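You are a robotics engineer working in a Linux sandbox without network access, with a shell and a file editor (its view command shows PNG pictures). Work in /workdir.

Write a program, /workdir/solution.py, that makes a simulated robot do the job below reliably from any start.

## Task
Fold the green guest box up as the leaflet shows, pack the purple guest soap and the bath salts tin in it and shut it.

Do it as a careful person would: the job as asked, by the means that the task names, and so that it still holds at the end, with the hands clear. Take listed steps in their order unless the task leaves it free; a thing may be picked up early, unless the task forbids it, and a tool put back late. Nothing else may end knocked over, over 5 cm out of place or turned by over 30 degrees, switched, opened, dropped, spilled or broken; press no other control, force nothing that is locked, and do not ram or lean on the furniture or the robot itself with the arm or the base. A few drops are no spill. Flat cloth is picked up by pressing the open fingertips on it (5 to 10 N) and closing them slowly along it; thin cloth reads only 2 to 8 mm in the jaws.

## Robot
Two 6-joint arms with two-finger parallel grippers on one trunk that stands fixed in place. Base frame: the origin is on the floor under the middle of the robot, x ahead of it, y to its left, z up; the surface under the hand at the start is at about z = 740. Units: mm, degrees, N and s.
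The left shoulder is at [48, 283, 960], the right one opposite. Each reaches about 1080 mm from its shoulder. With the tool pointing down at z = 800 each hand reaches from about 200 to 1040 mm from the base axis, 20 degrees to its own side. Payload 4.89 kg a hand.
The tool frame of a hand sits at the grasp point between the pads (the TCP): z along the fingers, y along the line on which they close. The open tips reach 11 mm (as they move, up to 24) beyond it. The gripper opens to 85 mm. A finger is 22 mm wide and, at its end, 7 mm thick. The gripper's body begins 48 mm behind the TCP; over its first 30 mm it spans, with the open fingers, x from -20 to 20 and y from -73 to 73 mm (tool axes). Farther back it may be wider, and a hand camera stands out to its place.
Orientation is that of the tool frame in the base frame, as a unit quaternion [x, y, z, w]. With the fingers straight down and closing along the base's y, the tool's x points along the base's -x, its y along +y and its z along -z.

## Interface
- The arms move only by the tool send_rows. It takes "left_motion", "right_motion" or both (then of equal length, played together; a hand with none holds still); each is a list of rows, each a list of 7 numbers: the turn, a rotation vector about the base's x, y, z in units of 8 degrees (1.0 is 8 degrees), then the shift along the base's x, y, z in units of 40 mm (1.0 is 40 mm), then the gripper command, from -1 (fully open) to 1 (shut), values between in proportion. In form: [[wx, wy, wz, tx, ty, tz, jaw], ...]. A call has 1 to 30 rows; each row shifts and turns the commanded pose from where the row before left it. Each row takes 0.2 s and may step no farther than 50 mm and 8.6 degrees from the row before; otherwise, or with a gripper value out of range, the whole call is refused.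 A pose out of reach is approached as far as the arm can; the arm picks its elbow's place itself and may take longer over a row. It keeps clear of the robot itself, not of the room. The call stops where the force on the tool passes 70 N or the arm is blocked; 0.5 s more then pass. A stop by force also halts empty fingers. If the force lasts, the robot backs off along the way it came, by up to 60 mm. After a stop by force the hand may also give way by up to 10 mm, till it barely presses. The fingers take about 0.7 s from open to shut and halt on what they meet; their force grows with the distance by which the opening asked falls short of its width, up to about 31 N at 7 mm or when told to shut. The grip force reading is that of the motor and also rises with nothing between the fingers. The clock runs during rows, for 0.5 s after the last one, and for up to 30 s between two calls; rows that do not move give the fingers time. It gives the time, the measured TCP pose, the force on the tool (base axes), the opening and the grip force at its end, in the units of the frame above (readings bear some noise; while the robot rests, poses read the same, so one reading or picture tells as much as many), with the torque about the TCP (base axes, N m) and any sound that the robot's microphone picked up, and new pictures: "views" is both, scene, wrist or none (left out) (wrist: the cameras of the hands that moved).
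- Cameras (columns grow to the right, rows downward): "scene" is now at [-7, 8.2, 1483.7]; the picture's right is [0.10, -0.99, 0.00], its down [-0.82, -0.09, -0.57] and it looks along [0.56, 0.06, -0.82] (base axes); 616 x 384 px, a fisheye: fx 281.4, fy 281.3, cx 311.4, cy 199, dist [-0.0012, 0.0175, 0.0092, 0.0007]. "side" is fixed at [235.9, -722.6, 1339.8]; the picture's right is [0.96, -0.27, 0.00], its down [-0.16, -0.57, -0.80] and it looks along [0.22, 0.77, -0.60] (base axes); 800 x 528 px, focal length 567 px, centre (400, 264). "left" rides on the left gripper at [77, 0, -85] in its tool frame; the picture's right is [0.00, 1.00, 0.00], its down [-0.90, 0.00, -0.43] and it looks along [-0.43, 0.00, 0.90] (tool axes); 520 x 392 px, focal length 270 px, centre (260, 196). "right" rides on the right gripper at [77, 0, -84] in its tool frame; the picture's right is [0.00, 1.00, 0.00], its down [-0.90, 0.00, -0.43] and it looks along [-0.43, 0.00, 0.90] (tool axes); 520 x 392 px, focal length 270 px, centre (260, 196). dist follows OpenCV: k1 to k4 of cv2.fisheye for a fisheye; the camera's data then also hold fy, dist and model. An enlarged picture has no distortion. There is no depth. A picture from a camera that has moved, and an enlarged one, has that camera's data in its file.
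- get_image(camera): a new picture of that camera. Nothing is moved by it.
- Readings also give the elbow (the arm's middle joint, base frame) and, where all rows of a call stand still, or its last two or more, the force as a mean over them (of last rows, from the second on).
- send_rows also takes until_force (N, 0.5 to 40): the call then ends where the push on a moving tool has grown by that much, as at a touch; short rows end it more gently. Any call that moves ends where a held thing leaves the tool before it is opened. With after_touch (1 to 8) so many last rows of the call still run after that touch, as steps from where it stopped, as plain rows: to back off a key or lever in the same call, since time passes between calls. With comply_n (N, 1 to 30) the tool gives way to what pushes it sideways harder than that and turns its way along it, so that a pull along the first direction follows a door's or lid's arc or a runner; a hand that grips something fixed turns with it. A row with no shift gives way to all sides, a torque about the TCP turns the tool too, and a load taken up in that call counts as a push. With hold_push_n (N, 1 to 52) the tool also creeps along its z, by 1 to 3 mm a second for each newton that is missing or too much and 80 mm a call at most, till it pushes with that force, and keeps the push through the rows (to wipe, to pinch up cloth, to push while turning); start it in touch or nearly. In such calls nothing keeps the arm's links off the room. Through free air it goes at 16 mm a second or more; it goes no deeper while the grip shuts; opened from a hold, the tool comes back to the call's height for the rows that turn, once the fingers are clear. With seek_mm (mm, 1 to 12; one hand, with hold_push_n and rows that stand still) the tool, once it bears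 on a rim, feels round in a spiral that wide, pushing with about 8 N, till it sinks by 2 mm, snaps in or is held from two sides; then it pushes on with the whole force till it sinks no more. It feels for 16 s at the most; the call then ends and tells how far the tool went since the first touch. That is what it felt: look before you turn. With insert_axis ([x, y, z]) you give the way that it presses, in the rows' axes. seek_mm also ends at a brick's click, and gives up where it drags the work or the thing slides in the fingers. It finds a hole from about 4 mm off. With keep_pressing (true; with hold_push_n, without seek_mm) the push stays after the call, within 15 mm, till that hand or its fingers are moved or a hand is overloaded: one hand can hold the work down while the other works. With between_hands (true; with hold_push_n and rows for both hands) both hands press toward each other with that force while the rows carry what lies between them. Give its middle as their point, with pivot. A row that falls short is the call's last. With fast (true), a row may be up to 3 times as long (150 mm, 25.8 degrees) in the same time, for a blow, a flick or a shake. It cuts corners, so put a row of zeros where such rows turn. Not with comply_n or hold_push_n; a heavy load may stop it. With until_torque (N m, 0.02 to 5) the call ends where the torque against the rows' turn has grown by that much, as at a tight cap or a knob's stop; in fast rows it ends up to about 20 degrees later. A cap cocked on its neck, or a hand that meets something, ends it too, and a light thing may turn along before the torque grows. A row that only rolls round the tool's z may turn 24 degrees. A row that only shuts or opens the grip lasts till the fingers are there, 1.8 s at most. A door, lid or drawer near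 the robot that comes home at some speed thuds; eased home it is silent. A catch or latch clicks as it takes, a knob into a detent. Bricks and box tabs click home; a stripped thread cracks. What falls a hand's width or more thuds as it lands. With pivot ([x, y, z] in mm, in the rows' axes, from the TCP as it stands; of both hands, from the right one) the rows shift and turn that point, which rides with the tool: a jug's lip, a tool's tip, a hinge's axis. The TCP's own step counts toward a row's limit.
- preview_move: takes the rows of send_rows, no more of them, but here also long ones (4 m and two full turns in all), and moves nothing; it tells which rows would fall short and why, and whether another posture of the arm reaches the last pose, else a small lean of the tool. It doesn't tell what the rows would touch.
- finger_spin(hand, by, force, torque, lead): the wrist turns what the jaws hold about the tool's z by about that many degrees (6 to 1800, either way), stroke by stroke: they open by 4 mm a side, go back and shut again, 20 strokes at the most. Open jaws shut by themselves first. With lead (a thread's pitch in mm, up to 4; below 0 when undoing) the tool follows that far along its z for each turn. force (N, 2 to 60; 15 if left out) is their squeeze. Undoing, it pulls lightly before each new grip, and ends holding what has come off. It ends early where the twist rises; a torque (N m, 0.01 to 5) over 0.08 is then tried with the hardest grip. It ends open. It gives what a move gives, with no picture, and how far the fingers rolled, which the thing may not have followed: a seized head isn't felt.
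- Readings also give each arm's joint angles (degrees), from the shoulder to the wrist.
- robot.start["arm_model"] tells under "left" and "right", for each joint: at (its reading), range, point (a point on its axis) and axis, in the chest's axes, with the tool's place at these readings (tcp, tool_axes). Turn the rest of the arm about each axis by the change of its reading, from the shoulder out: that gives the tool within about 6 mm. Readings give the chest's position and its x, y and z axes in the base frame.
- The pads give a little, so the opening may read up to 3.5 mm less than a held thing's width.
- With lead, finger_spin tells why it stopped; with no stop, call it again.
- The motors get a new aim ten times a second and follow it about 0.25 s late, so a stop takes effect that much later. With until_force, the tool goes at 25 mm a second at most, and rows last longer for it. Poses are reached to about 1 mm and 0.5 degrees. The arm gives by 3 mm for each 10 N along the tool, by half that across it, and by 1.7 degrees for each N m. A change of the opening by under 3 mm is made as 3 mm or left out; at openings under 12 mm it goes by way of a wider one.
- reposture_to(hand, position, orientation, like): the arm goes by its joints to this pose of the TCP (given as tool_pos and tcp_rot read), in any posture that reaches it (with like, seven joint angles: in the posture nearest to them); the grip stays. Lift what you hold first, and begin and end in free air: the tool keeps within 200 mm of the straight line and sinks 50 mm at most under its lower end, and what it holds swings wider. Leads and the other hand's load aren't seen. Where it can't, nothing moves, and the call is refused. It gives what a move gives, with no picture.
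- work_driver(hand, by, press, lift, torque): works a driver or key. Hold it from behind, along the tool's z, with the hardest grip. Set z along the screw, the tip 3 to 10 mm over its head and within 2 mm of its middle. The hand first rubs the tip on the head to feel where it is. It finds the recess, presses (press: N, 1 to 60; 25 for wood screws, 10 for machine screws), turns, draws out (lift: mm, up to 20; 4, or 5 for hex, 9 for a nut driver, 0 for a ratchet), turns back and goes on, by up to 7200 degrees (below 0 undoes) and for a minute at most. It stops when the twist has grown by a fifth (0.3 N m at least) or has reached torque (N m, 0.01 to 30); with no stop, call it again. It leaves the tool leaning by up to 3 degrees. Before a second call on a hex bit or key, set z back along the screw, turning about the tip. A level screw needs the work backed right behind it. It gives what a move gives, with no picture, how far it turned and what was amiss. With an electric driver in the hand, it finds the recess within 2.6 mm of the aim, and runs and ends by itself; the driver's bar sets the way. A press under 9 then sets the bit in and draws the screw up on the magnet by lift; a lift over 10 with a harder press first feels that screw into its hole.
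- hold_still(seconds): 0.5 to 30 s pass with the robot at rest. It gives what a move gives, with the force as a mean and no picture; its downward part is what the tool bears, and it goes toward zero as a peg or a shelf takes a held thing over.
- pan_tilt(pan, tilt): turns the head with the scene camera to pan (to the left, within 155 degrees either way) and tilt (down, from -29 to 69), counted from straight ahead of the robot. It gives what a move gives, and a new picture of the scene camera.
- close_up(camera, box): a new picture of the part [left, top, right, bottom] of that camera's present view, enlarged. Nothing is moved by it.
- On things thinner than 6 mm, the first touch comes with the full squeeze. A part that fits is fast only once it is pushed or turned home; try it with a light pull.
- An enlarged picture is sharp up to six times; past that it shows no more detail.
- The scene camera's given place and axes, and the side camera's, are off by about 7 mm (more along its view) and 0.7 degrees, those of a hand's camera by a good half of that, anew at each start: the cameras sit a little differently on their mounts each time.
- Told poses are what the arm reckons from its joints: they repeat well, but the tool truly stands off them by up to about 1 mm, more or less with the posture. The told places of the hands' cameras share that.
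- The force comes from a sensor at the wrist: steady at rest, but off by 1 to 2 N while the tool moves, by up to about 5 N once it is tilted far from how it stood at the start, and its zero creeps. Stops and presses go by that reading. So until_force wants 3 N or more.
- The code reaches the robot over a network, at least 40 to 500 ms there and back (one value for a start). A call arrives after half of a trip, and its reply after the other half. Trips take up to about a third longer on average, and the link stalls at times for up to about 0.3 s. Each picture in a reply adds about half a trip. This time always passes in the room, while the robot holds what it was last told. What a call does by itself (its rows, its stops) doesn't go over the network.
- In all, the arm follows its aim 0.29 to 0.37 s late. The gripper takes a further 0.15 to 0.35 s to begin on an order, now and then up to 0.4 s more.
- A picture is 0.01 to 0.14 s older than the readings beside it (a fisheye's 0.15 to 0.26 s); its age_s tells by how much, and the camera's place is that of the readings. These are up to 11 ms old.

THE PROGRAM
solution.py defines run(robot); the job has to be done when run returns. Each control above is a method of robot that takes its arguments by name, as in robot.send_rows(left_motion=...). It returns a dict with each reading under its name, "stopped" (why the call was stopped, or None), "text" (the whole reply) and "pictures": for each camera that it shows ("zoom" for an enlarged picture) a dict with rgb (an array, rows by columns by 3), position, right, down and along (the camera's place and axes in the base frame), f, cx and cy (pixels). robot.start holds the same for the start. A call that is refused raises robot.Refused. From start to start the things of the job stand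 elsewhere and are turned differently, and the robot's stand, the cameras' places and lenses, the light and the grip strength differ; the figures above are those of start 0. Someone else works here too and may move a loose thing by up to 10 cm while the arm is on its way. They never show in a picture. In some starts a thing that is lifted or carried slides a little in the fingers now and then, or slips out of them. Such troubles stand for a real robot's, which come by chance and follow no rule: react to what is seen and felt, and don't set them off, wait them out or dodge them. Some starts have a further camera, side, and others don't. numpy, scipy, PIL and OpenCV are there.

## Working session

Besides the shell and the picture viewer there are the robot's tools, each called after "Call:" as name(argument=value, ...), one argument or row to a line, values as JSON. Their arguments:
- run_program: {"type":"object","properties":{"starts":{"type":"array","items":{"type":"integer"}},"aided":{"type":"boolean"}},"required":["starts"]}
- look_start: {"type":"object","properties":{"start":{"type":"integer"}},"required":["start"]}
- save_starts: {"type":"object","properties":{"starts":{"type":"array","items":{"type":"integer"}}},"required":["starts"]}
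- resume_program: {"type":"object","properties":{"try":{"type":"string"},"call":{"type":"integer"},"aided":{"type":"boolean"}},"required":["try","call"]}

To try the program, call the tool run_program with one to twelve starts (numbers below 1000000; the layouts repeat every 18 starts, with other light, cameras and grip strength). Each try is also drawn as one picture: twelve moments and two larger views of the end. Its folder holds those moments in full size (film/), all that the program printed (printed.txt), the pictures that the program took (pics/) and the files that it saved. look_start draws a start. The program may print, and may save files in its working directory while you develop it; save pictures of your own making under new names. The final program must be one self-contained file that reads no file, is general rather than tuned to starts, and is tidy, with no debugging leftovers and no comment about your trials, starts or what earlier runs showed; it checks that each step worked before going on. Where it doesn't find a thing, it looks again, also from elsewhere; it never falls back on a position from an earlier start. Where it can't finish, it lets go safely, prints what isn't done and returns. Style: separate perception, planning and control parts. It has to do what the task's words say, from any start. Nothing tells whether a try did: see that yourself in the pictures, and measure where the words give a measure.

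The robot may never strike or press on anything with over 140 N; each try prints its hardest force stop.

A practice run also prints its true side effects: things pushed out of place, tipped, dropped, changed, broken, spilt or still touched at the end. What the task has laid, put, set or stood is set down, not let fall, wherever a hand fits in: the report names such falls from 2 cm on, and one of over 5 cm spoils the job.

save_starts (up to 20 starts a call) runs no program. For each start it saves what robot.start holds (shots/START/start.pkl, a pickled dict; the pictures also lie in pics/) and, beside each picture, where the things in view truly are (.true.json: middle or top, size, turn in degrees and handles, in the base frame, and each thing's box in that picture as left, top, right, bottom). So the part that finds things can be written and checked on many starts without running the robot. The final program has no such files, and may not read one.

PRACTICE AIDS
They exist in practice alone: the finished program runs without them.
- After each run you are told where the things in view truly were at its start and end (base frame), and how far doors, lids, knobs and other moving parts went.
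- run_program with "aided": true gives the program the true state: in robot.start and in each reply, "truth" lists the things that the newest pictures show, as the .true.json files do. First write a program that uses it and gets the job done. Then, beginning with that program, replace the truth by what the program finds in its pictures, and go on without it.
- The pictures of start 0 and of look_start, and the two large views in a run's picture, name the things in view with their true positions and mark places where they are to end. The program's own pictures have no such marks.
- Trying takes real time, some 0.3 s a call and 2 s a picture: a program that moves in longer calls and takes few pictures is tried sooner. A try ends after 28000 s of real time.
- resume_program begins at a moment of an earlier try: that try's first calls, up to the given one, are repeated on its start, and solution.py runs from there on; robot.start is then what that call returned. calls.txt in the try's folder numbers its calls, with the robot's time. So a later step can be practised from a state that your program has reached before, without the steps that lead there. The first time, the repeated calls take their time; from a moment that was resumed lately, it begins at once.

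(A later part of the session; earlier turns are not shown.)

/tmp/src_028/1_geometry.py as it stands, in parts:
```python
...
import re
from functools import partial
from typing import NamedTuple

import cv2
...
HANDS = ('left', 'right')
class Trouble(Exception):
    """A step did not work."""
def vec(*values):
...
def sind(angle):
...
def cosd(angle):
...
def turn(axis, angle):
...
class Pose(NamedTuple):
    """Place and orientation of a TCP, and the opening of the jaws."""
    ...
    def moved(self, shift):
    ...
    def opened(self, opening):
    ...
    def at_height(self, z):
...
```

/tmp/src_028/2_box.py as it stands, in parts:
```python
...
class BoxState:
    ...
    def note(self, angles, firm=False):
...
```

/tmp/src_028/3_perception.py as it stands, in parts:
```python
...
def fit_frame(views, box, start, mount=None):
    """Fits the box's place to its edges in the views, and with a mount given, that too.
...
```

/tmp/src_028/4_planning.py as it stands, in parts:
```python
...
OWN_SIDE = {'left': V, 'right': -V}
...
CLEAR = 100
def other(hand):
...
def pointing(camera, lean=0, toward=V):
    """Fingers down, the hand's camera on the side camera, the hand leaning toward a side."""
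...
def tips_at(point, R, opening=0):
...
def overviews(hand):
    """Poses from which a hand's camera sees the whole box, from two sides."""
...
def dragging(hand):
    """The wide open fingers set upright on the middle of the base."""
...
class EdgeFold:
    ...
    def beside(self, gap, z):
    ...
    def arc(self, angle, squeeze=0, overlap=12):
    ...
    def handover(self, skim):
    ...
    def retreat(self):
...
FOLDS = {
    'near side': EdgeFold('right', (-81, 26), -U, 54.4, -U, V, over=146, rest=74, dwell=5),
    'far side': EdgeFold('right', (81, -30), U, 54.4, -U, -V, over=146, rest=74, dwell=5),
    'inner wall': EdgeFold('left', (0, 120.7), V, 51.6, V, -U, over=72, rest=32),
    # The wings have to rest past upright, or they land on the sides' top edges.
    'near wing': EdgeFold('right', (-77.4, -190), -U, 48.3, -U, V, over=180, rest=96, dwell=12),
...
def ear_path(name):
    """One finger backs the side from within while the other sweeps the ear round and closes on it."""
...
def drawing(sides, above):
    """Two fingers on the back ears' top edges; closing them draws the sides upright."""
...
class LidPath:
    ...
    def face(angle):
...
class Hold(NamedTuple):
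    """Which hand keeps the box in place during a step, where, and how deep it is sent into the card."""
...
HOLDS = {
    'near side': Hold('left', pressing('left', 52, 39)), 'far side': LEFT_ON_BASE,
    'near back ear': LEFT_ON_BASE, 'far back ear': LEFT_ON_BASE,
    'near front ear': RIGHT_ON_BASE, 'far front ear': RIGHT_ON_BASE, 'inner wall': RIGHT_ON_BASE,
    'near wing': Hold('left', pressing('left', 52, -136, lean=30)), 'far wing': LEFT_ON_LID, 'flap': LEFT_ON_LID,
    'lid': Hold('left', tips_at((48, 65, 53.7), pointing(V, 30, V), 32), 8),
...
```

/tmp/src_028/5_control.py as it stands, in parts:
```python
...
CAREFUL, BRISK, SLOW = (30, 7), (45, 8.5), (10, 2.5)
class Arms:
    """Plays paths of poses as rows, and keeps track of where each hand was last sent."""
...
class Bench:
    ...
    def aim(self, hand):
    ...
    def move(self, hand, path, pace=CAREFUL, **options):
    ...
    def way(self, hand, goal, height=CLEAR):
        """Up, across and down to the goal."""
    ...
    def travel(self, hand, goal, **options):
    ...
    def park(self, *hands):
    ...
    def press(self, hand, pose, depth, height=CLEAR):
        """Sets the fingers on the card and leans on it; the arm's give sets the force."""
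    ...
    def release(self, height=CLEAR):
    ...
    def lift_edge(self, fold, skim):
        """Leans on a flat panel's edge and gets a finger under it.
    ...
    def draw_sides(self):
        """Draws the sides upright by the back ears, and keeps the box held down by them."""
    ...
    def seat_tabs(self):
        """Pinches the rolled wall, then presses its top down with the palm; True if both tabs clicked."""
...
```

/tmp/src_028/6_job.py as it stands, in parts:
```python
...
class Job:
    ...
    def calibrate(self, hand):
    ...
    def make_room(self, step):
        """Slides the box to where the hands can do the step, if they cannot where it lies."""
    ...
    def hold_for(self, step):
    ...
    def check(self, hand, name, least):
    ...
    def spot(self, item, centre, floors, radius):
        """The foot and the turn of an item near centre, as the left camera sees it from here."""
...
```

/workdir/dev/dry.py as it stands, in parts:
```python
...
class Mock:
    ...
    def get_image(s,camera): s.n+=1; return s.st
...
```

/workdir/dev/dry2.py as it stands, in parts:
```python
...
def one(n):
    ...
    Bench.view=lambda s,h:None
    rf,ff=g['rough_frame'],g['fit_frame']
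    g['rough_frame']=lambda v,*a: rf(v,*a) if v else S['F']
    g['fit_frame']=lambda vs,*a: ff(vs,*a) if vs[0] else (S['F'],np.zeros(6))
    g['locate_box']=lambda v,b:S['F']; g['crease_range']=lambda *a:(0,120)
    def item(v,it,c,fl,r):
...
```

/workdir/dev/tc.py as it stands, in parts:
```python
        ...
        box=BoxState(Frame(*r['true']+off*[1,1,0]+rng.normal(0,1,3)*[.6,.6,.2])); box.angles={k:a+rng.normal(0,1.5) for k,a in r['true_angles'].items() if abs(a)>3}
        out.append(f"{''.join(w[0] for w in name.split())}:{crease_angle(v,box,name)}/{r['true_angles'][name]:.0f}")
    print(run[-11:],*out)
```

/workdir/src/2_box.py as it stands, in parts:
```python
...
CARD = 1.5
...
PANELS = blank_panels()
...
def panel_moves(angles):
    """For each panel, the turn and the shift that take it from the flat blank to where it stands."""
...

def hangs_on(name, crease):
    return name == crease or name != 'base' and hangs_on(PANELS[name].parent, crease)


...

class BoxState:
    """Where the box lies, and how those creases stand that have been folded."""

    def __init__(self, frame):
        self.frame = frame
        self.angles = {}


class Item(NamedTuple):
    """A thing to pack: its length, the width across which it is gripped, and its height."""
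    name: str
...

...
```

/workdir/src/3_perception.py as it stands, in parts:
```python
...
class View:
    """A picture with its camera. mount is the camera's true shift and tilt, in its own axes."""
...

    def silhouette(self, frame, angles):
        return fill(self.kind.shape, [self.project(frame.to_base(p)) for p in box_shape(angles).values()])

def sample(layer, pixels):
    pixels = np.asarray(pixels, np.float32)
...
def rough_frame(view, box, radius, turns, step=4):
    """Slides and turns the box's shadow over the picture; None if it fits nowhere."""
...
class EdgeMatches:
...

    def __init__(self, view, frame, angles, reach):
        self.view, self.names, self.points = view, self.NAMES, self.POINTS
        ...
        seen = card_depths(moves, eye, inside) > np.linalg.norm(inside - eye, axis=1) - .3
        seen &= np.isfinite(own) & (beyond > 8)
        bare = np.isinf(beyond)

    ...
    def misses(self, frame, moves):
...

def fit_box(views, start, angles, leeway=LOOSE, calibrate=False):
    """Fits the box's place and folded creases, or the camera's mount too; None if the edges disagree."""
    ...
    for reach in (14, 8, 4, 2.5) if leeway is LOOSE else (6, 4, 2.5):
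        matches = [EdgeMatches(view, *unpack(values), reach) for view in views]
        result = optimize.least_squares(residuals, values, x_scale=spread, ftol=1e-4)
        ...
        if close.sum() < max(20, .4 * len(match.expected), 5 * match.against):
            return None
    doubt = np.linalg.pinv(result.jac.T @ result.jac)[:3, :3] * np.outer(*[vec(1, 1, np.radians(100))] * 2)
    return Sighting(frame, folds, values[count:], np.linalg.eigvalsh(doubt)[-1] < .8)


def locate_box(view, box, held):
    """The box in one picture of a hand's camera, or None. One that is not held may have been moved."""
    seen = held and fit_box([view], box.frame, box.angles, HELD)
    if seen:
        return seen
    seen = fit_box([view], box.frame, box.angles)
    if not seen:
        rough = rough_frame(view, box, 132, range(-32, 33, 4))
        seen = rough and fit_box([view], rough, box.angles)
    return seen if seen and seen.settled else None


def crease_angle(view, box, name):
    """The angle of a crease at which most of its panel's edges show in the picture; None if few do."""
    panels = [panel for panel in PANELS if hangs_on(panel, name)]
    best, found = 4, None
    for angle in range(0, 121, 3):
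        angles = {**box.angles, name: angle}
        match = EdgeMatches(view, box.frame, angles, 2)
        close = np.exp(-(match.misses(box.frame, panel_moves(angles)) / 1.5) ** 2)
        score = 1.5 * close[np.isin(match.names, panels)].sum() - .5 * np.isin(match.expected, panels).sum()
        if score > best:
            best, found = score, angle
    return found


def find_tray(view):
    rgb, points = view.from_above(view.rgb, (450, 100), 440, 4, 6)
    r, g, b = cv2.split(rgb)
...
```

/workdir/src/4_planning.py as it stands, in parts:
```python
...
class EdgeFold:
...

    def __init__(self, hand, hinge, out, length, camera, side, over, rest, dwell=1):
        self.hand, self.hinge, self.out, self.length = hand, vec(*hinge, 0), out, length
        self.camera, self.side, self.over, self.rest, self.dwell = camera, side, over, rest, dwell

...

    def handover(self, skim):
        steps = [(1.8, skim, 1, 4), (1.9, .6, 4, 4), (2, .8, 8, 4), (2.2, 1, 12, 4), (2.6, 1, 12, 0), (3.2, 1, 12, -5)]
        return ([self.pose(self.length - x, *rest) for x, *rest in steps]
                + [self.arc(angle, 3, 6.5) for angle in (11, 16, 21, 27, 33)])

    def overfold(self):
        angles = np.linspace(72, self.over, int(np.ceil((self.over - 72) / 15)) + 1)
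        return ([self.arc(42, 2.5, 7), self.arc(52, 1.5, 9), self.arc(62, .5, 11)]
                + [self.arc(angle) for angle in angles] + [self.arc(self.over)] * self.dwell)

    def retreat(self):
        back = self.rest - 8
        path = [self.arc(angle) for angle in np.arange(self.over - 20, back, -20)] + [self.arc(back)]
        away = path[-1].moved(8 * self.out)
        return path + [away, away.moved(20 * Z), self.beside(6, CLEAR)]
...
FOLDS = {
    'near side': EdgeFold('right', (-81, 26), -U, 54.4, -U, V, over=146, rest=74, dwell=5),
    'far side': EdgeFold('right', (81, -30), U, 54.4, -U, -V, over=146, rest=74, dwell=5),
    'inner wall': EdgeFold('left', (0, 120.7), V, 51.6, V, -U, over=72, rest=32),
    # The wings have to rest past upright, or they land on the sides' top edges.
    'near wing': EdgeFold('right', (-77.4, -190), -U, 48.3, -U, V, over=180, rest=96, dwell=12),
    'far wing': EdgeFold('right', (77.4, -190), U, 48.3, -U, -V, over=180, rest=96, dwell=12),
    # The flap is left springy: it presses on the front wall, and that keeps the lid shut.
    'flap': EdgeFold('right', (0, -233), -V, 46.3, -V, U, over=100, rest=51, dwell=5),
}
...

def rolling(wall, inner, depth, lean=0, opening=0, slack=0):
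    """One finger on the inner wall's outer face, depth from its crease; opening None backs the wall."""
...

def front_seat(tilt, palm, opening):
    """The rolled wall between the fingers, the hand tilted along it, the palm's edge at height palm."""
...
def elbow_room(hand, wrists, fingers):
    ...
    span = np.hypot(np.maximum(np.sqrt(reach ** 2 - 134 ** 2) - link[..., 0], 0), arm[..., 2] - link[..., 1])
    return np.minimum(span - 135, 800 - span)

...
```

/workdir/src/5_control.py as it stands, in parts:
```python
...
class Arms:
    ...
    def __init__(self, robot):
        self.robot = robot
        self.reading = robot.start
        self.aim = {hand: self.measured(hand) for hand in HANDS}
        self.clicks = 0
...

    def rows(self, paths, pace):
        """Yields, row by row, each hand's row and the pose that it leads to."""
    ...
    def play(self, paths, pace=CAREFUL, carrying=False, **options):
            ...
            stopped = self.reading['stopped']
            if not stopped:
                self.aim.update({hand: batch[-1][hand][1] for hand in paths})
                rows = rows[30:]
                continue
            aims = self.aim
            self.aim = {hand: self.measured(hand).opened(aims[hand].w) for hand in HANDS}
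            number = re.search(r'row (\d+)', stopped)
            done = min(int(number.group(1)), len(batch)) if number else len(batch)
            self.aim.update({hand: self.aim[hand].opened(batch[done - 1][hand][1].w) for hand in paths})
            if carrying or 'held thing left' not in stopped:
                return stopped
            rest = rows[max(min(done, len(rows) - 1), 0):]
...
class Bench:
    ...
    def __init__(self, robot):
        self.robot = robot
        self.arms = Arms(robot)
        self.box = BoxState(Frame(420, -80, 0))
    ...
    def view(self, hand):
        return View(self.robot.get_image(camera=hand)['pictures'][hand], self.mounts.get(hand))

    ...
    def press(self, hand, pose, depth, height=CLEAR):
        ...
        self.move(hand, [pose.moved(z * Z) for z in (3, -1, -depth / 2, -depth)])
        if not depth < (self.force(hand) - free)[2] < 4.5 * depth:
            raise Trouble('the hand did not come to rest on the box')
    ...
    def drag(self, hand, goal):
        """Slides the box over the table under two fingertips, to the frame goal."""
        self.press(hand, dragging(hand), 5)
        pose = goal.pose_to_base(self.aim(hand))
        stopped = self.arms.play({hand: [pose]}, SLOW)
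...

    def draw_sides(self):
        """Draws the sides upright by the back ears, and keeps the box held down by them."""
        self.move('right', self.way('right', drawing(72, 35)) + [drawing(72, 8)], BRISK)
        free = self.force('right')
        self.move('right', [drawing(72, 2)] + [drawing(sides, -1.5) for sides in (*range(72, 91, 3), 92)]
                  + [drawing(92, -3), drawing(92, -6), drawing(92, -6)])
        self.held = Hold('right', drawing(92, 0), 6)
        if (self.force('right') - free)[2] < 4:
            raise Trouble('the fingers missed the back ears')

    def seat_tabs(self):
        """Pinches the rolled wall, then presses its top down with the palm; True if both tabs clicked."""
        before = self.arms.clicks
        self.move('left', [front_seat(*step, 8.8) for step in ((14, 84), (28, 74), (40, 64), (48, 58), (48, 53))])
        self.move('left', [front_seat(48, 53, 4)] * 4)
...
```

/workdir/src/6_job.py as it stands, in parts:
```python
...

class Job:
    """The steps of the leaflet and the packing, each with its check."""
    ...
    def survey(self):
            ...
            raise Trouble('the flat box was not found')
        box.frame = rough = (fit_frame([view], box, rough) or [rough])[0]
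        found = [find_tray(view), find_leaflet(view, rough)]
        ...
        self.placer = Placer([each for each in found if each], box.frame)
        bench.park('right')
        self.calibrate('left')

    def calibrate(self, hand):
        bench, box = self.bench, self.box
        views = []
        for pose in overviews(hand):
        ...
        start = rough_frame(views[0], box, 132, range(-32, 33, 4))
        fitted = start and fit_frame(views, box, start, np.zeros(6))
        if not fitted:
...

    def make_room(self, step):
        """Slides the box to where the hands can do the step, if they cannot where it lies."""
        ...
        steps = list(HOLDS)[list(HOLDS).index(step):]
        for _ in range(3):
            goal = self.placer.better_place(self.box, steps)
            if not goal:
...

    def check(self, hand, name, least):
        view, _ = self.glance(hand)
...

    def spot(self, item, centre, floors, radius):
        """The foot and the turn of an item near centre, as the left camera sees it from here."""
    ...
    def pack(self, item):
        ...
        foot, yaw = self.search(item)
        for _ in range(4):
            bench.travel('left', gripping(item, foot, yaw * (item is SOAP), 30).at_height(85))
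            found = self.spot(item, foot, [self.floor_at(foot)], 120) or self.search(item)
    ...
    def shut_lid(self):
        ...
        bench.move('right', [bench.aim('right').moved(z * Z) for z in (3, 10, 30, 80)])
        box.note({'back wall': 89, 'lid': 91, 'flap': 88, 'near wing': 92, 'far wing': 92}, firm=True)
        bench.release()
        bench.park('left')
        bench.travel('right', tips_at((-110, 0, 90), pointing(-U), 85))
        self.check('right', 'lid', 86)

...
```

```bash
cd /workdir; python3 - <<'EOF'
def edit(path, pairs):
    s=open(path).read()
    for a,b in pairs:
        if isinstance(a,tuple):
            i=s.index(a[0]); j=s.index(a[1],i) if a[1] else len(s); s=s[:i]+b+s[j:]
        else:
            assert s.count(a)==1,(path,a,s.count(a)); s=s.replace(a,b)
    open(path,'w').write(s)
open('/workdir/dev/ed.py','w').write('''def edit(path, pairs):
    path='/workdir/src/'+path; s=open(path).read()
    for a,b in pairs:
        if isinstance(a,tuple):
            i=s.index(a[0]); j=s.index(a[1],i) if a[1] else len(s); s=s[:i]+b+s[j:]
        else:
            assert s.count(a)==1,(path,a,s.count(a)); s=s.replace(a,b)
    open(path,'w').write(s)
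''')
edit('src/1_geometry.py',[("from functools import partial\n","from functools import partial\nfrom itertools import product\n")])
edit('src/2_box.py',[(('class BoxState','class Item'),'''class BoxState:
    """Where the box lies, how its folded creases stand, and which have not been seen since they were worked."""

    def __init__(self, frame):
        self.frame = frame
        self.angles = {}
        self.unsure = set()


'''),("""def hangs_on(name, crease):
    return name == crease or name != 'base' and hangs_on(PANELS[name].parent, crease)
""","""def hanging_on(creases):
    \"\"\"The panels that move with any of the creases.\"\"\"
    names = list(creases)
    for name, panel in PANELS.items():
        if panel.parent in names:
            names.append(name)
    return names
""")])
edit('src/3_perception.py',[
(("    def silhouette","def sample"),"\n"),
("def __init__(self, view, frame, angles, reach):","def __init__(self, view, frame, angles, reach, ignored=()):"),
("        seen &= np.isfinite(own) & (beyond > 8)\n","        seen &= np.isfinite(own) & (beyond > 8) & ~np.isin(self.NAMES, hanging_on(ignored))\n"),
("def fit_box(views, start, angles, leeway=LOOSE, calibrate=False):","def fit_box(views, start, angles, leeway=LOOSE, ignored=(), calibrate=False):"),
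("EdgeMatches(view, *unpack(values), reach) for","EdgeMatches(view, *unpack(values), reach, ignored) for"),
(("def locate_box","def find_tray"),'''def locate_box(view, box, held):
    """The box in one picture of a hand's camera, or None. One that is not held may have been moved."""
    seen = held and fit_box([view], box.frame, box.angles, HELD, box.unsure)
    if seen:
        return seen
    seen = fit_box([view], box.frame, box.angles, LOOSE, box.unsure)
    if not seen:
        rough = rough_frame(view, box, 132, range(-32, 33, 4))
        seen = rough and fit_box([view], rough, box.angles, LOOSE, box.unsure)
    return seen if seen and seen.settled else None


def crease_angles(view, box, ranges):
    """Of the angles in ranges, those at which most edges of their panels show; None if few ever do."""
    panels = hanging_on(ranges)
    best, found = 4, None
    for values in product(*ranges.values()):
        angles = {**box.angles, **dict(zip(ranges, values))}
        match = EdgeMatches(view, box.frame, angles, 2)
        close = np.exp(-(match.misses(box.frame, panel_moves(angles)) / 1.5) ** 2)
        score = 1.5 * close[np.isin(match.names, panels)].sum() - .5 * np.isin(match.expected, panels).sum()
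        if score > best:
            best, found = score, angles
    seen = found and fit_box([view], box.frame, found, HELD)
    return found and {name: (seen.angles if seen else found)[name] for name in ranges}


''')])
edit('src/4_planning.py',[
("return np.minimum(span - 135, 800 - span)","return np.minimum(span - 153, 800 - span)"),
(("    def handover","    def retreat"),'''    def handover(self, skim):
        steps = [(1.8, skim, 1, 4), (1.9, .6, 4, 4), (2, .8, 8, 4), (2.2, 1, 12, 4), (2.6, 1, 12, 0), (3.2, 1, 12, -5)]
        return [self.pose(self.length - x, *rest) for x, *rest in steps] + self.sweep(0, 35)

    def behind(self, angle):
        return self.arc(min(angle, 80) - 8).moved(8 * self.out)

    def sweep(self, start, end=180):
        """The part of the fold between two angles."""
        steps = [(angle, 3, 6.5) for angle in (11, 16, 21, 27, 33)] + [(42, 2.5, 7), (52, 1.5, 9), (62, .5, 11)]
        steps += [(angle,) for angle in np.linspace(72, self.over, int(np.ceil((self.over - 72) / 15)) + 1)]
        return [self.arc(*step) for step in steps + [(self.over,)] * self.dwell if start < step[0] <= end]

'''),
("51.6, V, -U, over=72, rest=32)","52.1, V, -U, over=72, rest=27)"),
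("(-77.4, -190), -U, 48.3,","(-77.4, -190), -U, 47.3,"),("(77.4, -190), U, 48.3,","(77.4, -190), U, 47.3,"),("-V, 46.3, -V, U","-V, 47, -V, U"),
(("def rolling","def front_seat"),'''def front_axes(angle):
    """Along a panel of the front that stands at angle, and off its outer face."""
    return cosd(angle) * V + sind(angle) * Z, sind(angle) * V - cosd(angle) * Z


def on_inner_wall(wall, inner, depth):
    """The point of the inner wall at depth from its crease; inner counts from the front wall."""
    top = wall + np.interp(inner, [25, 50, 140, 180], [0, 12, 14, 45])
    return (vec(0, 62, CARD / 2) + 54 * front_axes(wall)[0] + 4.7 * front_axes(top)[0]
            + depth * front_axes(wall + inner)[0])


def forking(wall, inner, overlap, opening, gap=CARD / 2):
    """The inner wall's edge overlap deep between the fingers, the outer one gap from it."""
    angle = max(wall + inner, 55)
    along, normal = front_axes(angle)
    tips = on_inner_wall(wall, inner, 52) - overlap * along + (gap - opening / 2) * normal
    return tips_at(tips, pointing(-U, 90 - angle), opening)


def front_raise(wall, inner):
    """Takes the inner wall loosely between the fingers and raises the front wall by it, to break its crease."""
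    steep = max(inner, 55 - wall)
    path = [forking(wall, inner, -12, 36, 12), forking(wall, inner, 12, 36, 10)]
    path += [forking(wall, angle, 19, 36) for angle in np.linspace(inner, steep, 4)]
    path += [forking(wall, steep, 27, opening) for opening in (24, 12, 6, 6)]
    path += [forking(angle, np.interp(angle, [wall, 82], [steep, 22]), 28, 6)
             for angle in (*np.arange(wall + 8, 80, 8), 82, 82, 82, 70, 58, 46)]
    return path + [forking(36, 28, overlap, 36, 12) for overlap in (26, 26, 26, -10)]


def rolling(wall, inner, depth, lean=0, opening=0, slack=0):
    """One finger on the inner wall's outer face, depth from its crease; opening None backs the wall."""
    normal, backing = front_axes(wall + inner)[1], front_axes(wall)[1]
    up, across = front_axes(90 - lean)
    if wall + inner < 90:
        tip = on_inner_wall(wall, inner, 52) + .75 * normal + 12 * across - (52 - depth) * up
    else:
        bulges = [-y * across + s * up for y, s in ((0, 0), (5.2, 0), (12, 6))]
        tip = on_inner_wall(wall, inner, depth) + .75 * normal - min(bulges, key=lambda q: q @ normal)
    if opening is None:
        opening = max(0, (.75 + slack - (tip - 62 * V - CARD / 2 * Z) @ backing) / (across @ backing))
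    return tips_at(tip + across * opening / 2, pointing(-U, lean), opening)


def front_roll():
    """From beside the sprung-back wall: raises it against the ears and rolls the inner wall over them."""
    return [rolling(*step) for step in (
        (15, 25, 32), (25, 32, 32), (35, 38, 31), (44, 44, 30), (53, 51, 30, 0, 12), (61, 57, 30, 2, 22),
        (69, 62, 31, 6, 32), (77, 67, 33, 10, 40), (84, 72, 35, 16, None, 10), (87, 82, 36, 21, None, 4),
        (89, 94, 36, 24, None, 2), (89, 106, 36, 24, None, 1), (90, 118, 36, 21, None), (90, 132, 36, 16, None),
        (90, 146, 36, 11, None), (90, 158, 36, 6, None), (90, 168, 36, 2, None))]


'''),
])
edit('src/5_control.py',[
(("        self.aim = {hand: self.measured(hand) for","    def rows"),'''        self.offset = {hand: np.zeros(3) for hand in HANDS}
        self.aim = {hand: self.measured(hand) for hand in HANDS}
        self.clicks = 0

    def measured(self, hand):
        reading = self.reading
        return Pose(reading[hand + '_tool_pos'] + self.offset[hand], Rotation.from_quat(reading[hand + '_tcp_rot']),
                    float(np.clip(reading[hand + '_gripper_width'], 0, 85)))

    def force(self, hand):
        return vec(*self.reading[hand + '_contact_force'])

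    def torque(self, hand):
        return vec(*self.reading[hand + '_torque'])

    def sync(self, hand):
        """Counts further rows from where the hand stands, which takes out its lasting error."""
        self.aim[hand] = self.measured(hand).opened(self.aim[hand].w)

    def picture(self, hand):
        self.reading = self.robot.get_image(camera=hand)
        self.sync(hand)
        picture = self.reading['pictures'][hand]
        return {**picture, 'position': picture['position'] + self.offset[hand]}

    def fell_short(self, hand):
        return np.linalg.norm(self.measured(hand).p - self.aim[hand].p) > 5 + .6 * np.linalg.norm(self.force(hand))

'''),
(("            if not stopped:\n                self.aim.update","            number = re"),'''            if not stopped:
                self.aim.update({hand: batch[-1][hand][1] for hand in paths})
                for hand in filter(self.fell_short, paths):
                    self.sync(hand)
                    return f'the {hand} arm does not reach'
                rows = rows[30:]
                continue
            aims = dict(self.aim)
            for hand in HANDS:
                self.sync(hand)
'''),
("        return None\n\n\n\n\nclass Bench","        return None\n\n\nclass Bench"),
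("View(self.robot.get_image(camera=hand)['pictures'][hand], self.mounts.get(hand))","View(self.arms.picture(hand), self.mounts.get(hand))"),
("        self.robot = robot\n        self.arms = Arms(robot)","        self.arms = Arms(robot)"),
("if not depth < (self.force(hand) - free)[2] < 4.5 * depth:","if not .8 * depth < (self.force(hand) - free)[2] < 4.5 * depth:"),
("""        self.press(hand, dragging(hand), 5)
""","""        free = self.arms.torque(hand)
        self.press(hand, dragging(hand), 8)
        for _ in range(3):
            pose = self.aim(hand)
            uneven = (self.arms.torque(hand) - free) @ self.arms.aim[hand].R.apply(U)
            if abs(uneven) < .1:
                break
            self.move(hand, [tips_at(pose.tips, pose.R * turn(U, 1.7 * uneven), pose.w)])
"""),
('"""Slides the box over the table under two fingertips, to the frame goal."""','"""Slides the box to the frame goal under two fingertips; it turns along only if both bear on it."""'),
(("    def draw_sides","    def seat_tabs"),'''    def draw_sides(self):
        """Draws the sides upright by the back ears, and keeps the box held down by them."""
        for _ in range(3):
            self.move('right', self.way('right', drawing(72, 35)) + [drawing(72, 8)], BRISK)
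            free = self.force('right')
            self.move('right', [drawing(72, 2)] + [drawing(sides, -1.5) for sides in (*range(72, 91, 3), 92)]
                      + [drawing(92, -3), drawing(92, -6), drawing(92, -6)])
            self.held = Hold('right', drawing(92, 0), 6)
            if (self.force('right') - free)[2] > 7:
                return
            self.release()
        raise Trouble('the fingers missed the back ears')

'''),
])
edit('src/6_job.py',[
("box.frame = rough = (fit_frame([view], box, rough) or [rough])[0]","seen = fit_box([view], rough, {})\n        box.frame = rough = seen.frame if seen else rough"),
("""        bench.park('right')
        self.calibrate('left')
""","""        bench.park('right')
        origin = box.frame.origin
        self.calibrate('left')
        if np.linalg.norm(origin - box.frame.origin) < 4:
            bench.arms.offset['left'] = origin - box.frame.origin
"""),
(("        fitted = start and","    def make_room"),'''        seen = start and fit_box(views, start, {}, calibrate=True)
        if not seen:
            raise Trouble(f'the {hand} camera did not find the flat box')
        box.frame, bench.mounts[hand] = seen.frame, seen.mount

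    def glance(self, hand):
        """Corrects the box's place from where the hand is; returns the view and whether it could."""
        view = self.bench.view(hand)
        seen = locate_box(view, self.box, bool(self.bench.held))
        if seen:
            self.box.frame = seen.frame
        return view, bool(seen)

    def find_box(self, hand):
        if self.glance(hand)[1]:
            return
        self.bench.park(other(hand))
        for pose in overviews(hand):
            self.bench.travel(hand, pose)
            if self.glance(hand)[1]:
                return
        raise Trouble('the box was not found')

    def measure(self, hand, ranges, good=lambda angles: True):
        """Reads the angles of worked creases; looks again from elsewhere unless they are plain and good."""
        bench, box = self.bench, self.box
        here = bench.aim(hand)
        for shift in (0 * Z, 35 * Z + 50 * OWN_SIDE[hand], 20 * Z + 40 * here.R.apply(U)):
            if shift.any():
                bench.travel(hand, here.moved(shift))
            found = crease_angles(self.glance(hand)[0], box, ranges)
            if found:
                box.angles.update(found)
                box.unsure -= set(found)
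                if good(box.angles):
                    return
        raise Trouble(f'the {" and the ".join(ranges)} did not stay as folded')

'''),
("        for _ in range(3):\n            goal = self.placer","        for _ in range(4):\n            goal = self.placer"),
(("    def check(","    def spot("),'''    def lift_edge(self, name):
        """Gets the fingers behind a panel's edge; returns its angle then and the shift of the path."""
        bench, fold, angle = self.bench, FOLDS[name], self.box.angles.get(name, 0)
        self.box.unsure.add(name)
        if angle > 12:
            bench.travel(fold.hand, fold.behind(angle))
            return min(angle, 80) - 8, 0 * Z
        for skim in (.3, 0, .5, -.3, .2, .6):
            self.glance(fold.hand)
            shift = bench.lift_edge(fold, skim)
            if shift is not None:
                return 35, shift
        raise Trouble(f'the edge of the {name} could not be lifted')

    def fold_edge(self, name):
        bench, box, fold = self.bench, self.box, FOLDS[name]
        self.make_room(name)
        self.hold_for(name)
        bench.travel(fold.hand, fold.beside(bench.GAP, CLEAR))
        if name in box.unsure:
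            self.measure(fold.hand, {name: ANY_ANGLE})
        if box.angles.get(name, 0) < fold.least:
            angle, shift = self.lift_edge(name)
            bench.move(fold.hand, [pose.moved(shift) for pose in fold.sweep(angle) + fold.retreat()])
            box.angles[name] = fold.rest
            self.measure(fold.hand, {name: ANY_ANGLE}, lambda angles: angles[name] >= fold.least)

    def fold_ear(self, name):
        bench, hand = self.bench, other(HOLDS[name].hand)
        self.make_room(name)
        self.hold_for(name)
        path = ear_path(name)
        bench.travel(hand, path[0].at_height(CLEAR))
        self.glance(hand)
        self.box.unsure.add(name)
        bench.move(hand, path)
        self.box.angles[name] = 84
        self.measure(hand, {name: ANY_ANGLE}, lambda angles: angles[name] > 74)

    def roll_front_wall(self):
        bench, box = self.bench, self.box
        front = {'front wall': range(0, 49, 4), 'inner wall': range(18, 91, 5)}
        if box.unsure or box.angles.get('front wall', 0) < 18:
            self.hold_for('inner wall')
            bench.travel('left', tips_at((0, 90, 140), pointing(V), 36))
            if box.unsure:
                self.measure('left', front)
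            path = front_raise(box.angles.get('front wall', 0), box.angles['inner wall'])
            bench.travel('left', path[0].at_height(CLEAR))
            self.glance('left')
            box.unsure.update(front)
            bench.move('left', path + [front_roll()[0]])
            box.angles['front wall'] = 30
        bench.release()
        bench.travel('right', drawing(72, CLEAR - 50))
        self.measure('right', front, lambda angles: angles['front wall'] > 18)
        bench.draw_sides()
        box.unsure.update(front)
        bench.move('left', front_roll())
        if not bench.seat_tabs():
            raise Trouble('the tabs did not click into their slots')
        box.angles.update(LOCKED)
        box.unsure.clear()
        bench.release()
        bench.park('right')
        bench.travel('left', dragging('left').at_height(CLEAR))
        self.find_box('left')

'''),
("        box.note({'back wall': 89, 'lid': 91, 'flap': 88, 'near wing': 92, 'far wing': 92}, firm=True)\n","        box.angles.update(SHUT)\n"),
("self.check('right', 'lid', 86)","self.measure('right', {'lid': range(20, 97, 2)}, lambda angles: angles['lid'] > 86)"),
("class Job:","""ANY_ANGLE = range(0, 112, 3)


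class Job:"""),
])
edit('src/2_box.py',[("class Item(",'''LOCKED = {'near side': 91, 'far side': 91, 'near front ear': 90, 'far front ear': 90,
          'front wall': 90, 'wall top': 87, 'inner wall': 93}
SHUT = {'back wall': 89, 'lid': 91, 'flap': 88, 'near wing': 92, 'far wing': 92}


class Item(''')])
edit('src/4_planning.py',[
("camera, side, over, rest, dwell=1):","camera, side, over, rest, least, dwell=1):"),
("self.camera, self.side, self.over, self.rest, self.dwell = camera, side, over, rest, dwell","self.camera, self.side = camera, side\n        self.over, self.rest, self.least, self.dwell = over, rest, least, dwell"),
("-U, V, over=146, rest=74, dwell=5","-U, V, over=146, rest=74, least=62, dwell=5"),("-U, -V, over=146, rest=74, dwell=5","-U, -V, over=146, rest=74, least=62, dwell=5"),
("over=72, rest=27)","over=72, rest=27, least=18)"),
("-U, V, over=180, rest=96, dwell=12","-U, V, over=180, rest=96, least=89, dwell=12"),("-U, -V, over=180, rest=96, dwell=12","-U, -V, over=180, rest=96, least=89, dwell=12"),
("over=100, rest=51, dwell=5","over=100, rest=51, least=40, dwell=5"),
])
EOF
sed -i 's/crease_angle(v,box,name)/(crease_angles(v,box,{name:range(0,112,3)}) or {name:-1})[name]:.0f/' dev/tc.py
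python3 - <<'EOF'
p='/workdir/dev/dry2.py'; s=open(p).read()
s=s.replace("rf,ff=g['rough_frame'],g['fit_frame']","rf,ff=g['rough_frame'],g['fit_box']; seen=lambda:g['Sighting'](S['F'],{},np.zeros(6),True)")
s=s.replace("g['fit_frame']=lambda vs,*a: ff(vs,*a) if vs[0] else (S['F'],np.zeros(6))","g['fit_box']=lambda vs,*a,**k: ff(vs,*a,**k) if vs[0] else seen()")
s=s.replace("g['locate_box']=lambda v,b:S['F']; g['crease_range']=lambda *a:(0,120)","g['locate_box']=lambda *a:seen(); g['crease_angles']=lambda v,b,r:{k:b.angles[k] for k in r}; g['Arms'].torque=lambda s,h:np.zeros(3)")
open(p,'w').write(s)
EOF
(V=1 python3 dev/dry2.py 0 1 2 3 4 5 6 7 8 > /tmp/d1.txt 2>&1 &  V=1 python3 dev/dry2.py 9 10 11 12 13 14 15 16 17 > /tmp/d2.txt 2>&1; wait); cat /tmp/d1.txt /tmp/d2.txt | cut -c1-330
```

```text
<string>:35: RuntimeWarning: invalid value encountered in divide
<string>:35: RuntimeWarning: invalid value encountered in divide
<string>:35: RuntimeWarning: invalid value encountered in divide
<string>:35: RuntimeWarning: invalid value encountered in divide
<string>:35: RuntimeWarning: invalid value encountered in divide
<string>:35: RuntimeWarning: invalid value encountered in divide
<string>:35: RuntimeWarning: invalid value encountered in divide
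<string>:35: RuntimeWarning: invalid value encountered in divide
<string>:35: RuntimeWarning: invalid value encountered in divide
0 [439. -79.  -1.] t=327 joint 7 near wing/right j2; arms 12 shut_lid/link/link2; leaflet 30 inner wall/left f1; table 34 shut_lid/right link; near wing:[0. 0. 7.]
   arms #18far side:22(link/link2) #22far side:17(w3/link2) #49roll_front_wall:16(link/w3) #79near wing:19(link/link) #84far wing:21(w3/link) #89far wing:20(link/link) #127shut_lid:14(link/link) #128shut_lid:12(link/link2) #129shut_lid:12(link/link2) #130shut_lid:20(link/link2)
   joint #75near wing:8(right j2) #76near wing:7(right j2) #77near wing:7(right j2)
   leaflet #24far side:30(right f1) #40inner wall:30(left f1)
1 [ 392. -130.    3.] t=368 joint 6 far back ear/right j2; arms 12 shut_lid/link/link2; leaflet 20 far wing/right f1; table 34 shut_lid/right link; far side:[-18.  20.  -6.] inner wall:[ 12. -20.  -9.] near wing:[ 42. 100.   0.] lid:[0. 0. 9.]
   arms #18far side:22(link/link2) #66roll_front_wall:16(link/w3) #96near wing:19(link/link) #101far wing:21(w3/link) #106far wing:20(link/link) #149shut_lid:14(link/link) #150shut_lid:12(link/link2) #151shut_lid:12(link/link2) #152shut_lid:13(link/link2)
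   joint #36far back ear:6(right j2)
   leaflet #30far side:26(right f1) #31far side:23(right f1) #32far side:23(right f1) #102far wing:23(right f1) #103far wing:20(right f1) #104far wing:20(right f1) #105far wing:28(right f1)
2 [343. -28.  -6.] t=336 joint 7 shut_lid/right j2; arms 12 shut_lid/link/link2; leaflet 21 far wing/right f-1; table 34 shut_lid/right link; near side:[  6. -20.  -0.] near wing:[24. 60.  9.]
   arms #23far side:22(link/link2) #27far side:17(w3/link2) #54roll_front_wall:16(link/w3) #84near wing:19(link/link) #89far wing:21(w3/link) #94far wing:20(link/link) #132shut_lid:14(link/link) #133shut_lid:12(link/link2) #134shut_lid:12(link/link2) #135shut_lid:20(link/link2)
   joint #80near wing:8(right j2) #81near wing:8(right j2) #82near wing:8(right j2) #126shut_lid:7(right j2) #127shut_lid:7(right j2)
   leaflet #90far wing:24(right f-1) #91far wing:21(right f-1) #92far wing:21(right f-1) #93far wing:29(right f-1)
3 [ 394. -116.   27.] t=319 joint 8 near wing/right j2; arms 12 shut_lid/link/link2; leaflet 15 far wing/right f-1; table 34 shut_lid/right link;
   arms #18far side:22(link/link2) #22far side:17(w3/link2) #49roll_front_wall:16(link/w3) #74near wing:19(link/link) #79far wing:21(w3/link) #84far wing:20(link/link) #122shut_lid:14(link/link) #123shut_lid:12(link/link2) #124shut_lid:12(link/link2)
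   leaflet #80far wing:18(right f-1) #81far wing:15(right f-1) #82far wing:15(right f-1) #83far wing:20(right f-1)
4 [ 408. -194.  -27.] t=329 joint 7 near wing/right j2; arms 12 shut_lid/link/link2; leaflet 23 far side/right f-1; table 34 shut_lid/right link; near side:[36.  0. 42.]
   arms #23far side:22(link/link2) #27far side:17(w3/link2) #54roll_front_wall:16(link/w3) #79near wing:19(link/link) #84far wing:21(w3/link) #89far wing:20(link/link) #127shut_lid:14(link/link) #128shut_lid:12(link/link2) #129shut_lid:12(link/link2)
   joint #78near wing:7(right j2)
   leaflet #28far side:25(right f-1) #29far side:23(right f-1) #30far side:23(right f-1)
5 [ 400. -186.    7.] t=348 joint 5 near wing/right j2; arms 12 shut_lid/link/link2; leaflet 20 far wing/right f-1; table 34 shut_lid/right link; near back ear:[18. 20. 11.] far wing:[-12.   0.  -6.]
   arms #18far side:22(link/link2) #22far side:17(w3/link2) #59roll_front_wall:16(link/w3) #84near wing:19(link/link) #101far wing:20(link/link) #139shut_lid:14(link/link) #140shut_lid:12(link/link2) #141shut_lid:12(link/link2)
   joint #80near wing:7(right j2) #81near wing:6(right j2) #82near wing:6(right j2) #83near wing:5(right j2)
   leaflet #97far wing:23(right f-1) #98far wing:20(right f-1) #99far wing:20(right f-1) #100far wing:28(right f-1)
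6 [ 362. -219.   19.] t=390 joint 7 near wing/right j2; arms 12 shut_lid/link/link2; leaflet 25 near front ear/right f-1; table 34 shut_lid/right link; near side:[ 18.  20. -19.] near back ear:[ 60.  20. -12.] inner wall:[-18. -40.   0.] near wing:[ 18. 160.   9.] far wing:[-48. -20.   3.]
   arms #23far side:22(link/link2) #27far side:17(w3/link2) #74roll_front_wall:16(link/w3) #104near wing:19(link/link) #121far wing:20(link/link) #159shut_lid:14(link/link) #160shut_lid:12(link/link2) #161shut_lid:12(link/link2) #162shut_lid:19(link/link2)
   joint #20near side:8(right j2) #21near side:8(right j2) #44far back ear:7(right j2) #100near wing:7(right j2) #101near wing:7(right j2) #102near wing:7(right j2)
   leaflet #46near front ear:25(right f-1)
7 [440. -99.   1.] t=326 joint 8 near wing/right j2; arms 12 shut_lid/link/link2; leaflet 82 far side/right f1; table 34 shut_lid/right link; near wing:[12.  0.  5.]
   arms #18far side:22(link/link2) #22far side:17(w3/link2) #49roll_front_wall:16(link/w3) #79near wing:19(link/link) #84far wing:21(w3/link) #89far wing:20(link/link) #127shut_lid:14(link/link) #128shut_lid:12(link/link2) #129shut_lid:12(link/link2) #130shut_lid:20(link/link2)
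   joint #76near wing:8(right j2) #77near wing:8(right j2)
8 [ 388. -210.   -9.] t=339 joint 6 near wing/right j2; arms 12 shut_lid/link/link2; leaflet 7 far wing/right f-1; table 34 shut_lid/right link; near back ear:[-12. 100.  36.]
   arms #18far side:22(link/link2) #22far side:17(w3/link2) #59roll_front_wall:16(link/w3) #84near wing:19(link/link) #89far wing:21(w3/link) #94far wing:20(link/link) #132shut_lid:14(link/link) #133shut_lid:12(link/link2) #134shut_lid:12(link/link2)
   joint #80near wing:7(right j2) #81near wing:7(right j2) #82near wing:7(right j2) #83near wing:6(right j2)
   leaflet #90far wing:11(right f-1) #91far wing:7(right f-1) #92far wing:7(right f-1) #93far wing:13(right f-1)
<string>:35: RuntimeWarning: invalid value encountered in divide
<string>:35: RuntimeWarning: invalid value encountered in divide
<string>:35: RuntimeWarning: invalid value encountered in divide
<string>:35: RuntimeWarning: invalid value encountered in divide
<string>:35: RuntimeWarning: invalid value encountered in divide
<string>:35: RuntimeWarning: invalid value encountered in divide
<string>:35: RuntimeWarning: invalid value encountered in divide
<string>:35: RuntimeWarning: invalid value encountered in divide
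<string>:35: RuntimeWarning: invalid value encountered in divide
9 [401. -24.   8.] t=340 joint 8 near wing/right j2; arms 12 shut_lid/link/link2; leaflet 11 far wing/right link2; table 34 shut_lid/right link; inner wall:[ 48. -40.  -8.]
   arms #18far side:22(link/link2) #22far side:17(w3/link2) #59roll_front_wall:16(link/w3) #84near wing:19(link/link) #89far wing:21(w3/link) #94far wing:20(link/link) #132shut_lid:14(link/link) #133shut_lid:12(link/link2) #134shut_lid:12(link/link2) #135shut_lid:15(link/link2)
   joint #81near wing:8(right j2) #82near wing:8(right j2)
   leaflet #23far side:17(right f-1) #24far side:13(right f-1) #25far side:13(right f-1) #26far side:20(right f-1) #68roll_front_wall:30(left w3) #69roll_front_wall:27(left w3) #70roll_front_wall:25(left w3) #71roll_front_wall:23(left w3) #90far wing:14(right link2) #91far wing:11(right link2) #92far wing:11(right link2) #93far 
10 [365. -28. -15.] t=329 joint 8 shut_lid/right j2; arms 12 shut_lid/link/link2; leaflet 19 far wing/right f-1; table 34 shut_lid/right link; near wing:[18. 40. 18.]
   arms #18far side:21(w2/w3) #22far side:17(w3/link2) #49roll_front_wall:16(link/w3) #79near wing:19(link/link) #84far wing:21(w3/link) #89far wing:20(link/link) #127shut_lid:14(link/link) #128shut_lid:12(link/link2) #129shut_lid:12(link/link2) #130shut_lid:19(link/link2)
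   leaflet #85far wing:22(right f-1) #86far wing:19(right f-1) #87far wing:19(right f-1) #88far wing:26(right f-1)
11 [430. -29. -27.] t=332 joint 8 shut_lid/right j2; arms 10 shut_lid/link/link2; leaflet 39 far side/right f1; table 34 shut_lid/right link; near side:[18.  0. 21.]
   arms #23far side:22(link/link2) #27far side:17(w3/link2) #54roll_front_wall:16(link/w3) #79near wing:19(link/link) #84far wing:21(w3/link) #89far wing:20(link/link) #127shut_lid:14(link/link) #128shut_lid:12(link/link2) #129shut_lid:12(link/link2) #130shut_lid:10(link/link2)
   joint #121shut_lid:8(right j2)
12 [ 346. -151.   -5.] t=347 joint 7 shut_lid/right j2; arms 12 shut_lid/link/link2; leaflet 18 far wing/right f-1; table 34 shut_lid/right link; near back ear:[60. 20. -7.] near wing:[ -6. 120.  12.]
   arms #18far side:22(link/link2) #22far side:17(w3/link2) #59roll_front_wall:16(link/w3) #89near wing:19(link/link) #94far wing:21(w3/link) #99far wing:20(link/link) #137shut_lid:14(link/link) #138shut_lid:12(link/link2) #139shut_lid:12(link/link2) #140shut_lid:16(link/link2)
   joint #39far back ear:8(right j2) #85near wing:8(right j2) #86near wing:7(right j2) #87near wing:7(right j2) #131shut_lid:7(right j2) #132shut_lid:8(right j2)
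   leaflet #50inner wall:26(left f1) #95far wing:21(right f-1) #96far wing:18(right f-1) #97far wing:18(right f-1) #98far wing:26(right f-1)
13 [ 401. -231.   -7.] t=346 joint 6 near wing/right j2; arms 12 shut_lid/link/link2; leaflet 15 far wing/right f-1; table 34 shut_lid/right link; near back ear:[ 72. -20.   1.] near wing:[-78. 100.  33.]
   arms #18far side:22(link/link2) #22far side:17(w3/link2) #59roll_front_wall:16(link/w3) #89near wing:19(link/link) #94far wing:21(w3/link) #99far wing:20(link/link) #137shut_lid:14(link/link) #138shut_lid:12(link/link2) #139shut_lid:12(link/link2)
   joint #39far back ear:8(right j2) #88near wing:6(right j2)
   leaflet #41near front ear:30(right f-1) #95far wing:18(right f-1) #96far wing:15(right f-1) #97far wing:15(right f-1) #98far wing:20(right f-1)
14 [391. -32.  -1.] t=327 joint 7 near wing/right j2; arms 12 shut_lid/link/link2; leaflet 31 far side/right f1; table 34 shut_lid/right link; near wing:[ 6. 20.  4.]
   arms #18far side:22(link/link2) #22far side:17(w3/link2) #49roll_front_wall:16(link/w3) #79near wing:19(link/link) #84far wing:21(w3/link) #89far wing:20(link/link) #127shut_lid:14(link/link) #128shut_lid:12(link/link2) #129shut_lid:12(link/link2) #130shut_lid:19(link/link2)
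   joint #75near wing:8(right j2) #76near wing:7(right j2) #77near wing:7(right j2) #102Item(name='soap':7(left j2) #103Item(name='soap':7(left j2)
15 [400. -30.   0.] t=328 joint 7 near wing/right j2; arms 12 shut_lid/link/link2; leaflet 25 far side/right f-1; table 34 shut_lid/right link; near wing:[18.  0. -0.]
   arms #18far side:22(link/link2) #22far side:17(w3/link2) #49roll_front_wall:16(link/w3) #79near wing:19(link/link) #84far wing:21(w3/link) #89far wing:20(link/link) #127shut_lid:14(link/link) #128shut_lid:12(link/link2) #129shut_lid:12(link/link2) #130shut_lid:16(link/link2)
   joint #75near wing:8(right j2) #76near wing:7(right j2) #77near wing:7(right j2)
   leaflet #23far side:27(right f-1) #24far side:25(right f-1) #25far side:25(right f-1) #85far wing:28(right f-1) #86far wing:26(right f-1) #87far wing:26(right f-1)
16 [ 343. -212.   17.] t=328 joint -2 roll_front_wall/left j2; arms 12 shut_lid/link/link2; leaflet 21 far wing/right f-1; table 34 shut_lid/right link; near side:[  6. 160.  10.]
   arms #23far side:22(link/link2) #27far side:17(w3/link2) #54roll_front_wall:16(link/w3) #79near wing:19(link/link) #84far wing:21(w3/link) #89far wing:20(link/link) #127shut_lid:14(link/link) #128shut_lid:12(link/link2) #129shut_lid:12(link/link2)
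   joint #53roll_front_wall:-0(left j2) #54roll_front_wall:-2(left j2) #75near wing:7(right j2) #76near wing:6(right j2) #77near wing:6(right j2) #78near wing:7(right j2)
   leaflet #85far wing:24(right f-1) #86far wing:21(right f-1) #87far wing:21(right f-1) #88far wing:27(right f-1)
17 [ 413. -187.   14.] t=326 joint 6 far back ear/right j2; arms 12 shut_lid/link/link2; leaflet 21 far wing/right f-1; table 34 shut_lid/right link; near wing:[ 36. -20.  -2.]
   arms #18far side:22(link/link2) #22far side:17(w3/link2) #49roll_front_wall:16(link/w3) #79near wing:19(link/link) #84far wing:21(w3/link) #89far wing:20(link/link) #127shut_lid:14(link/link) #128shut_lid:12(link/link2) #129shut_lid:12(link/link2)
   joint #15near side:8(right j2) #16near side:8(right j2) #29far back ear:6(right j2) #75near wing:8(right j2) #76near wing:7(right j2) #77near wing:7(right j2) #78near wing:6(right j2)
   leaflet #85far wing:24(right f-1) #86far wing:21(right f-1) #87far wing:21(right f-1) #88far wing:29(right f-1)
```

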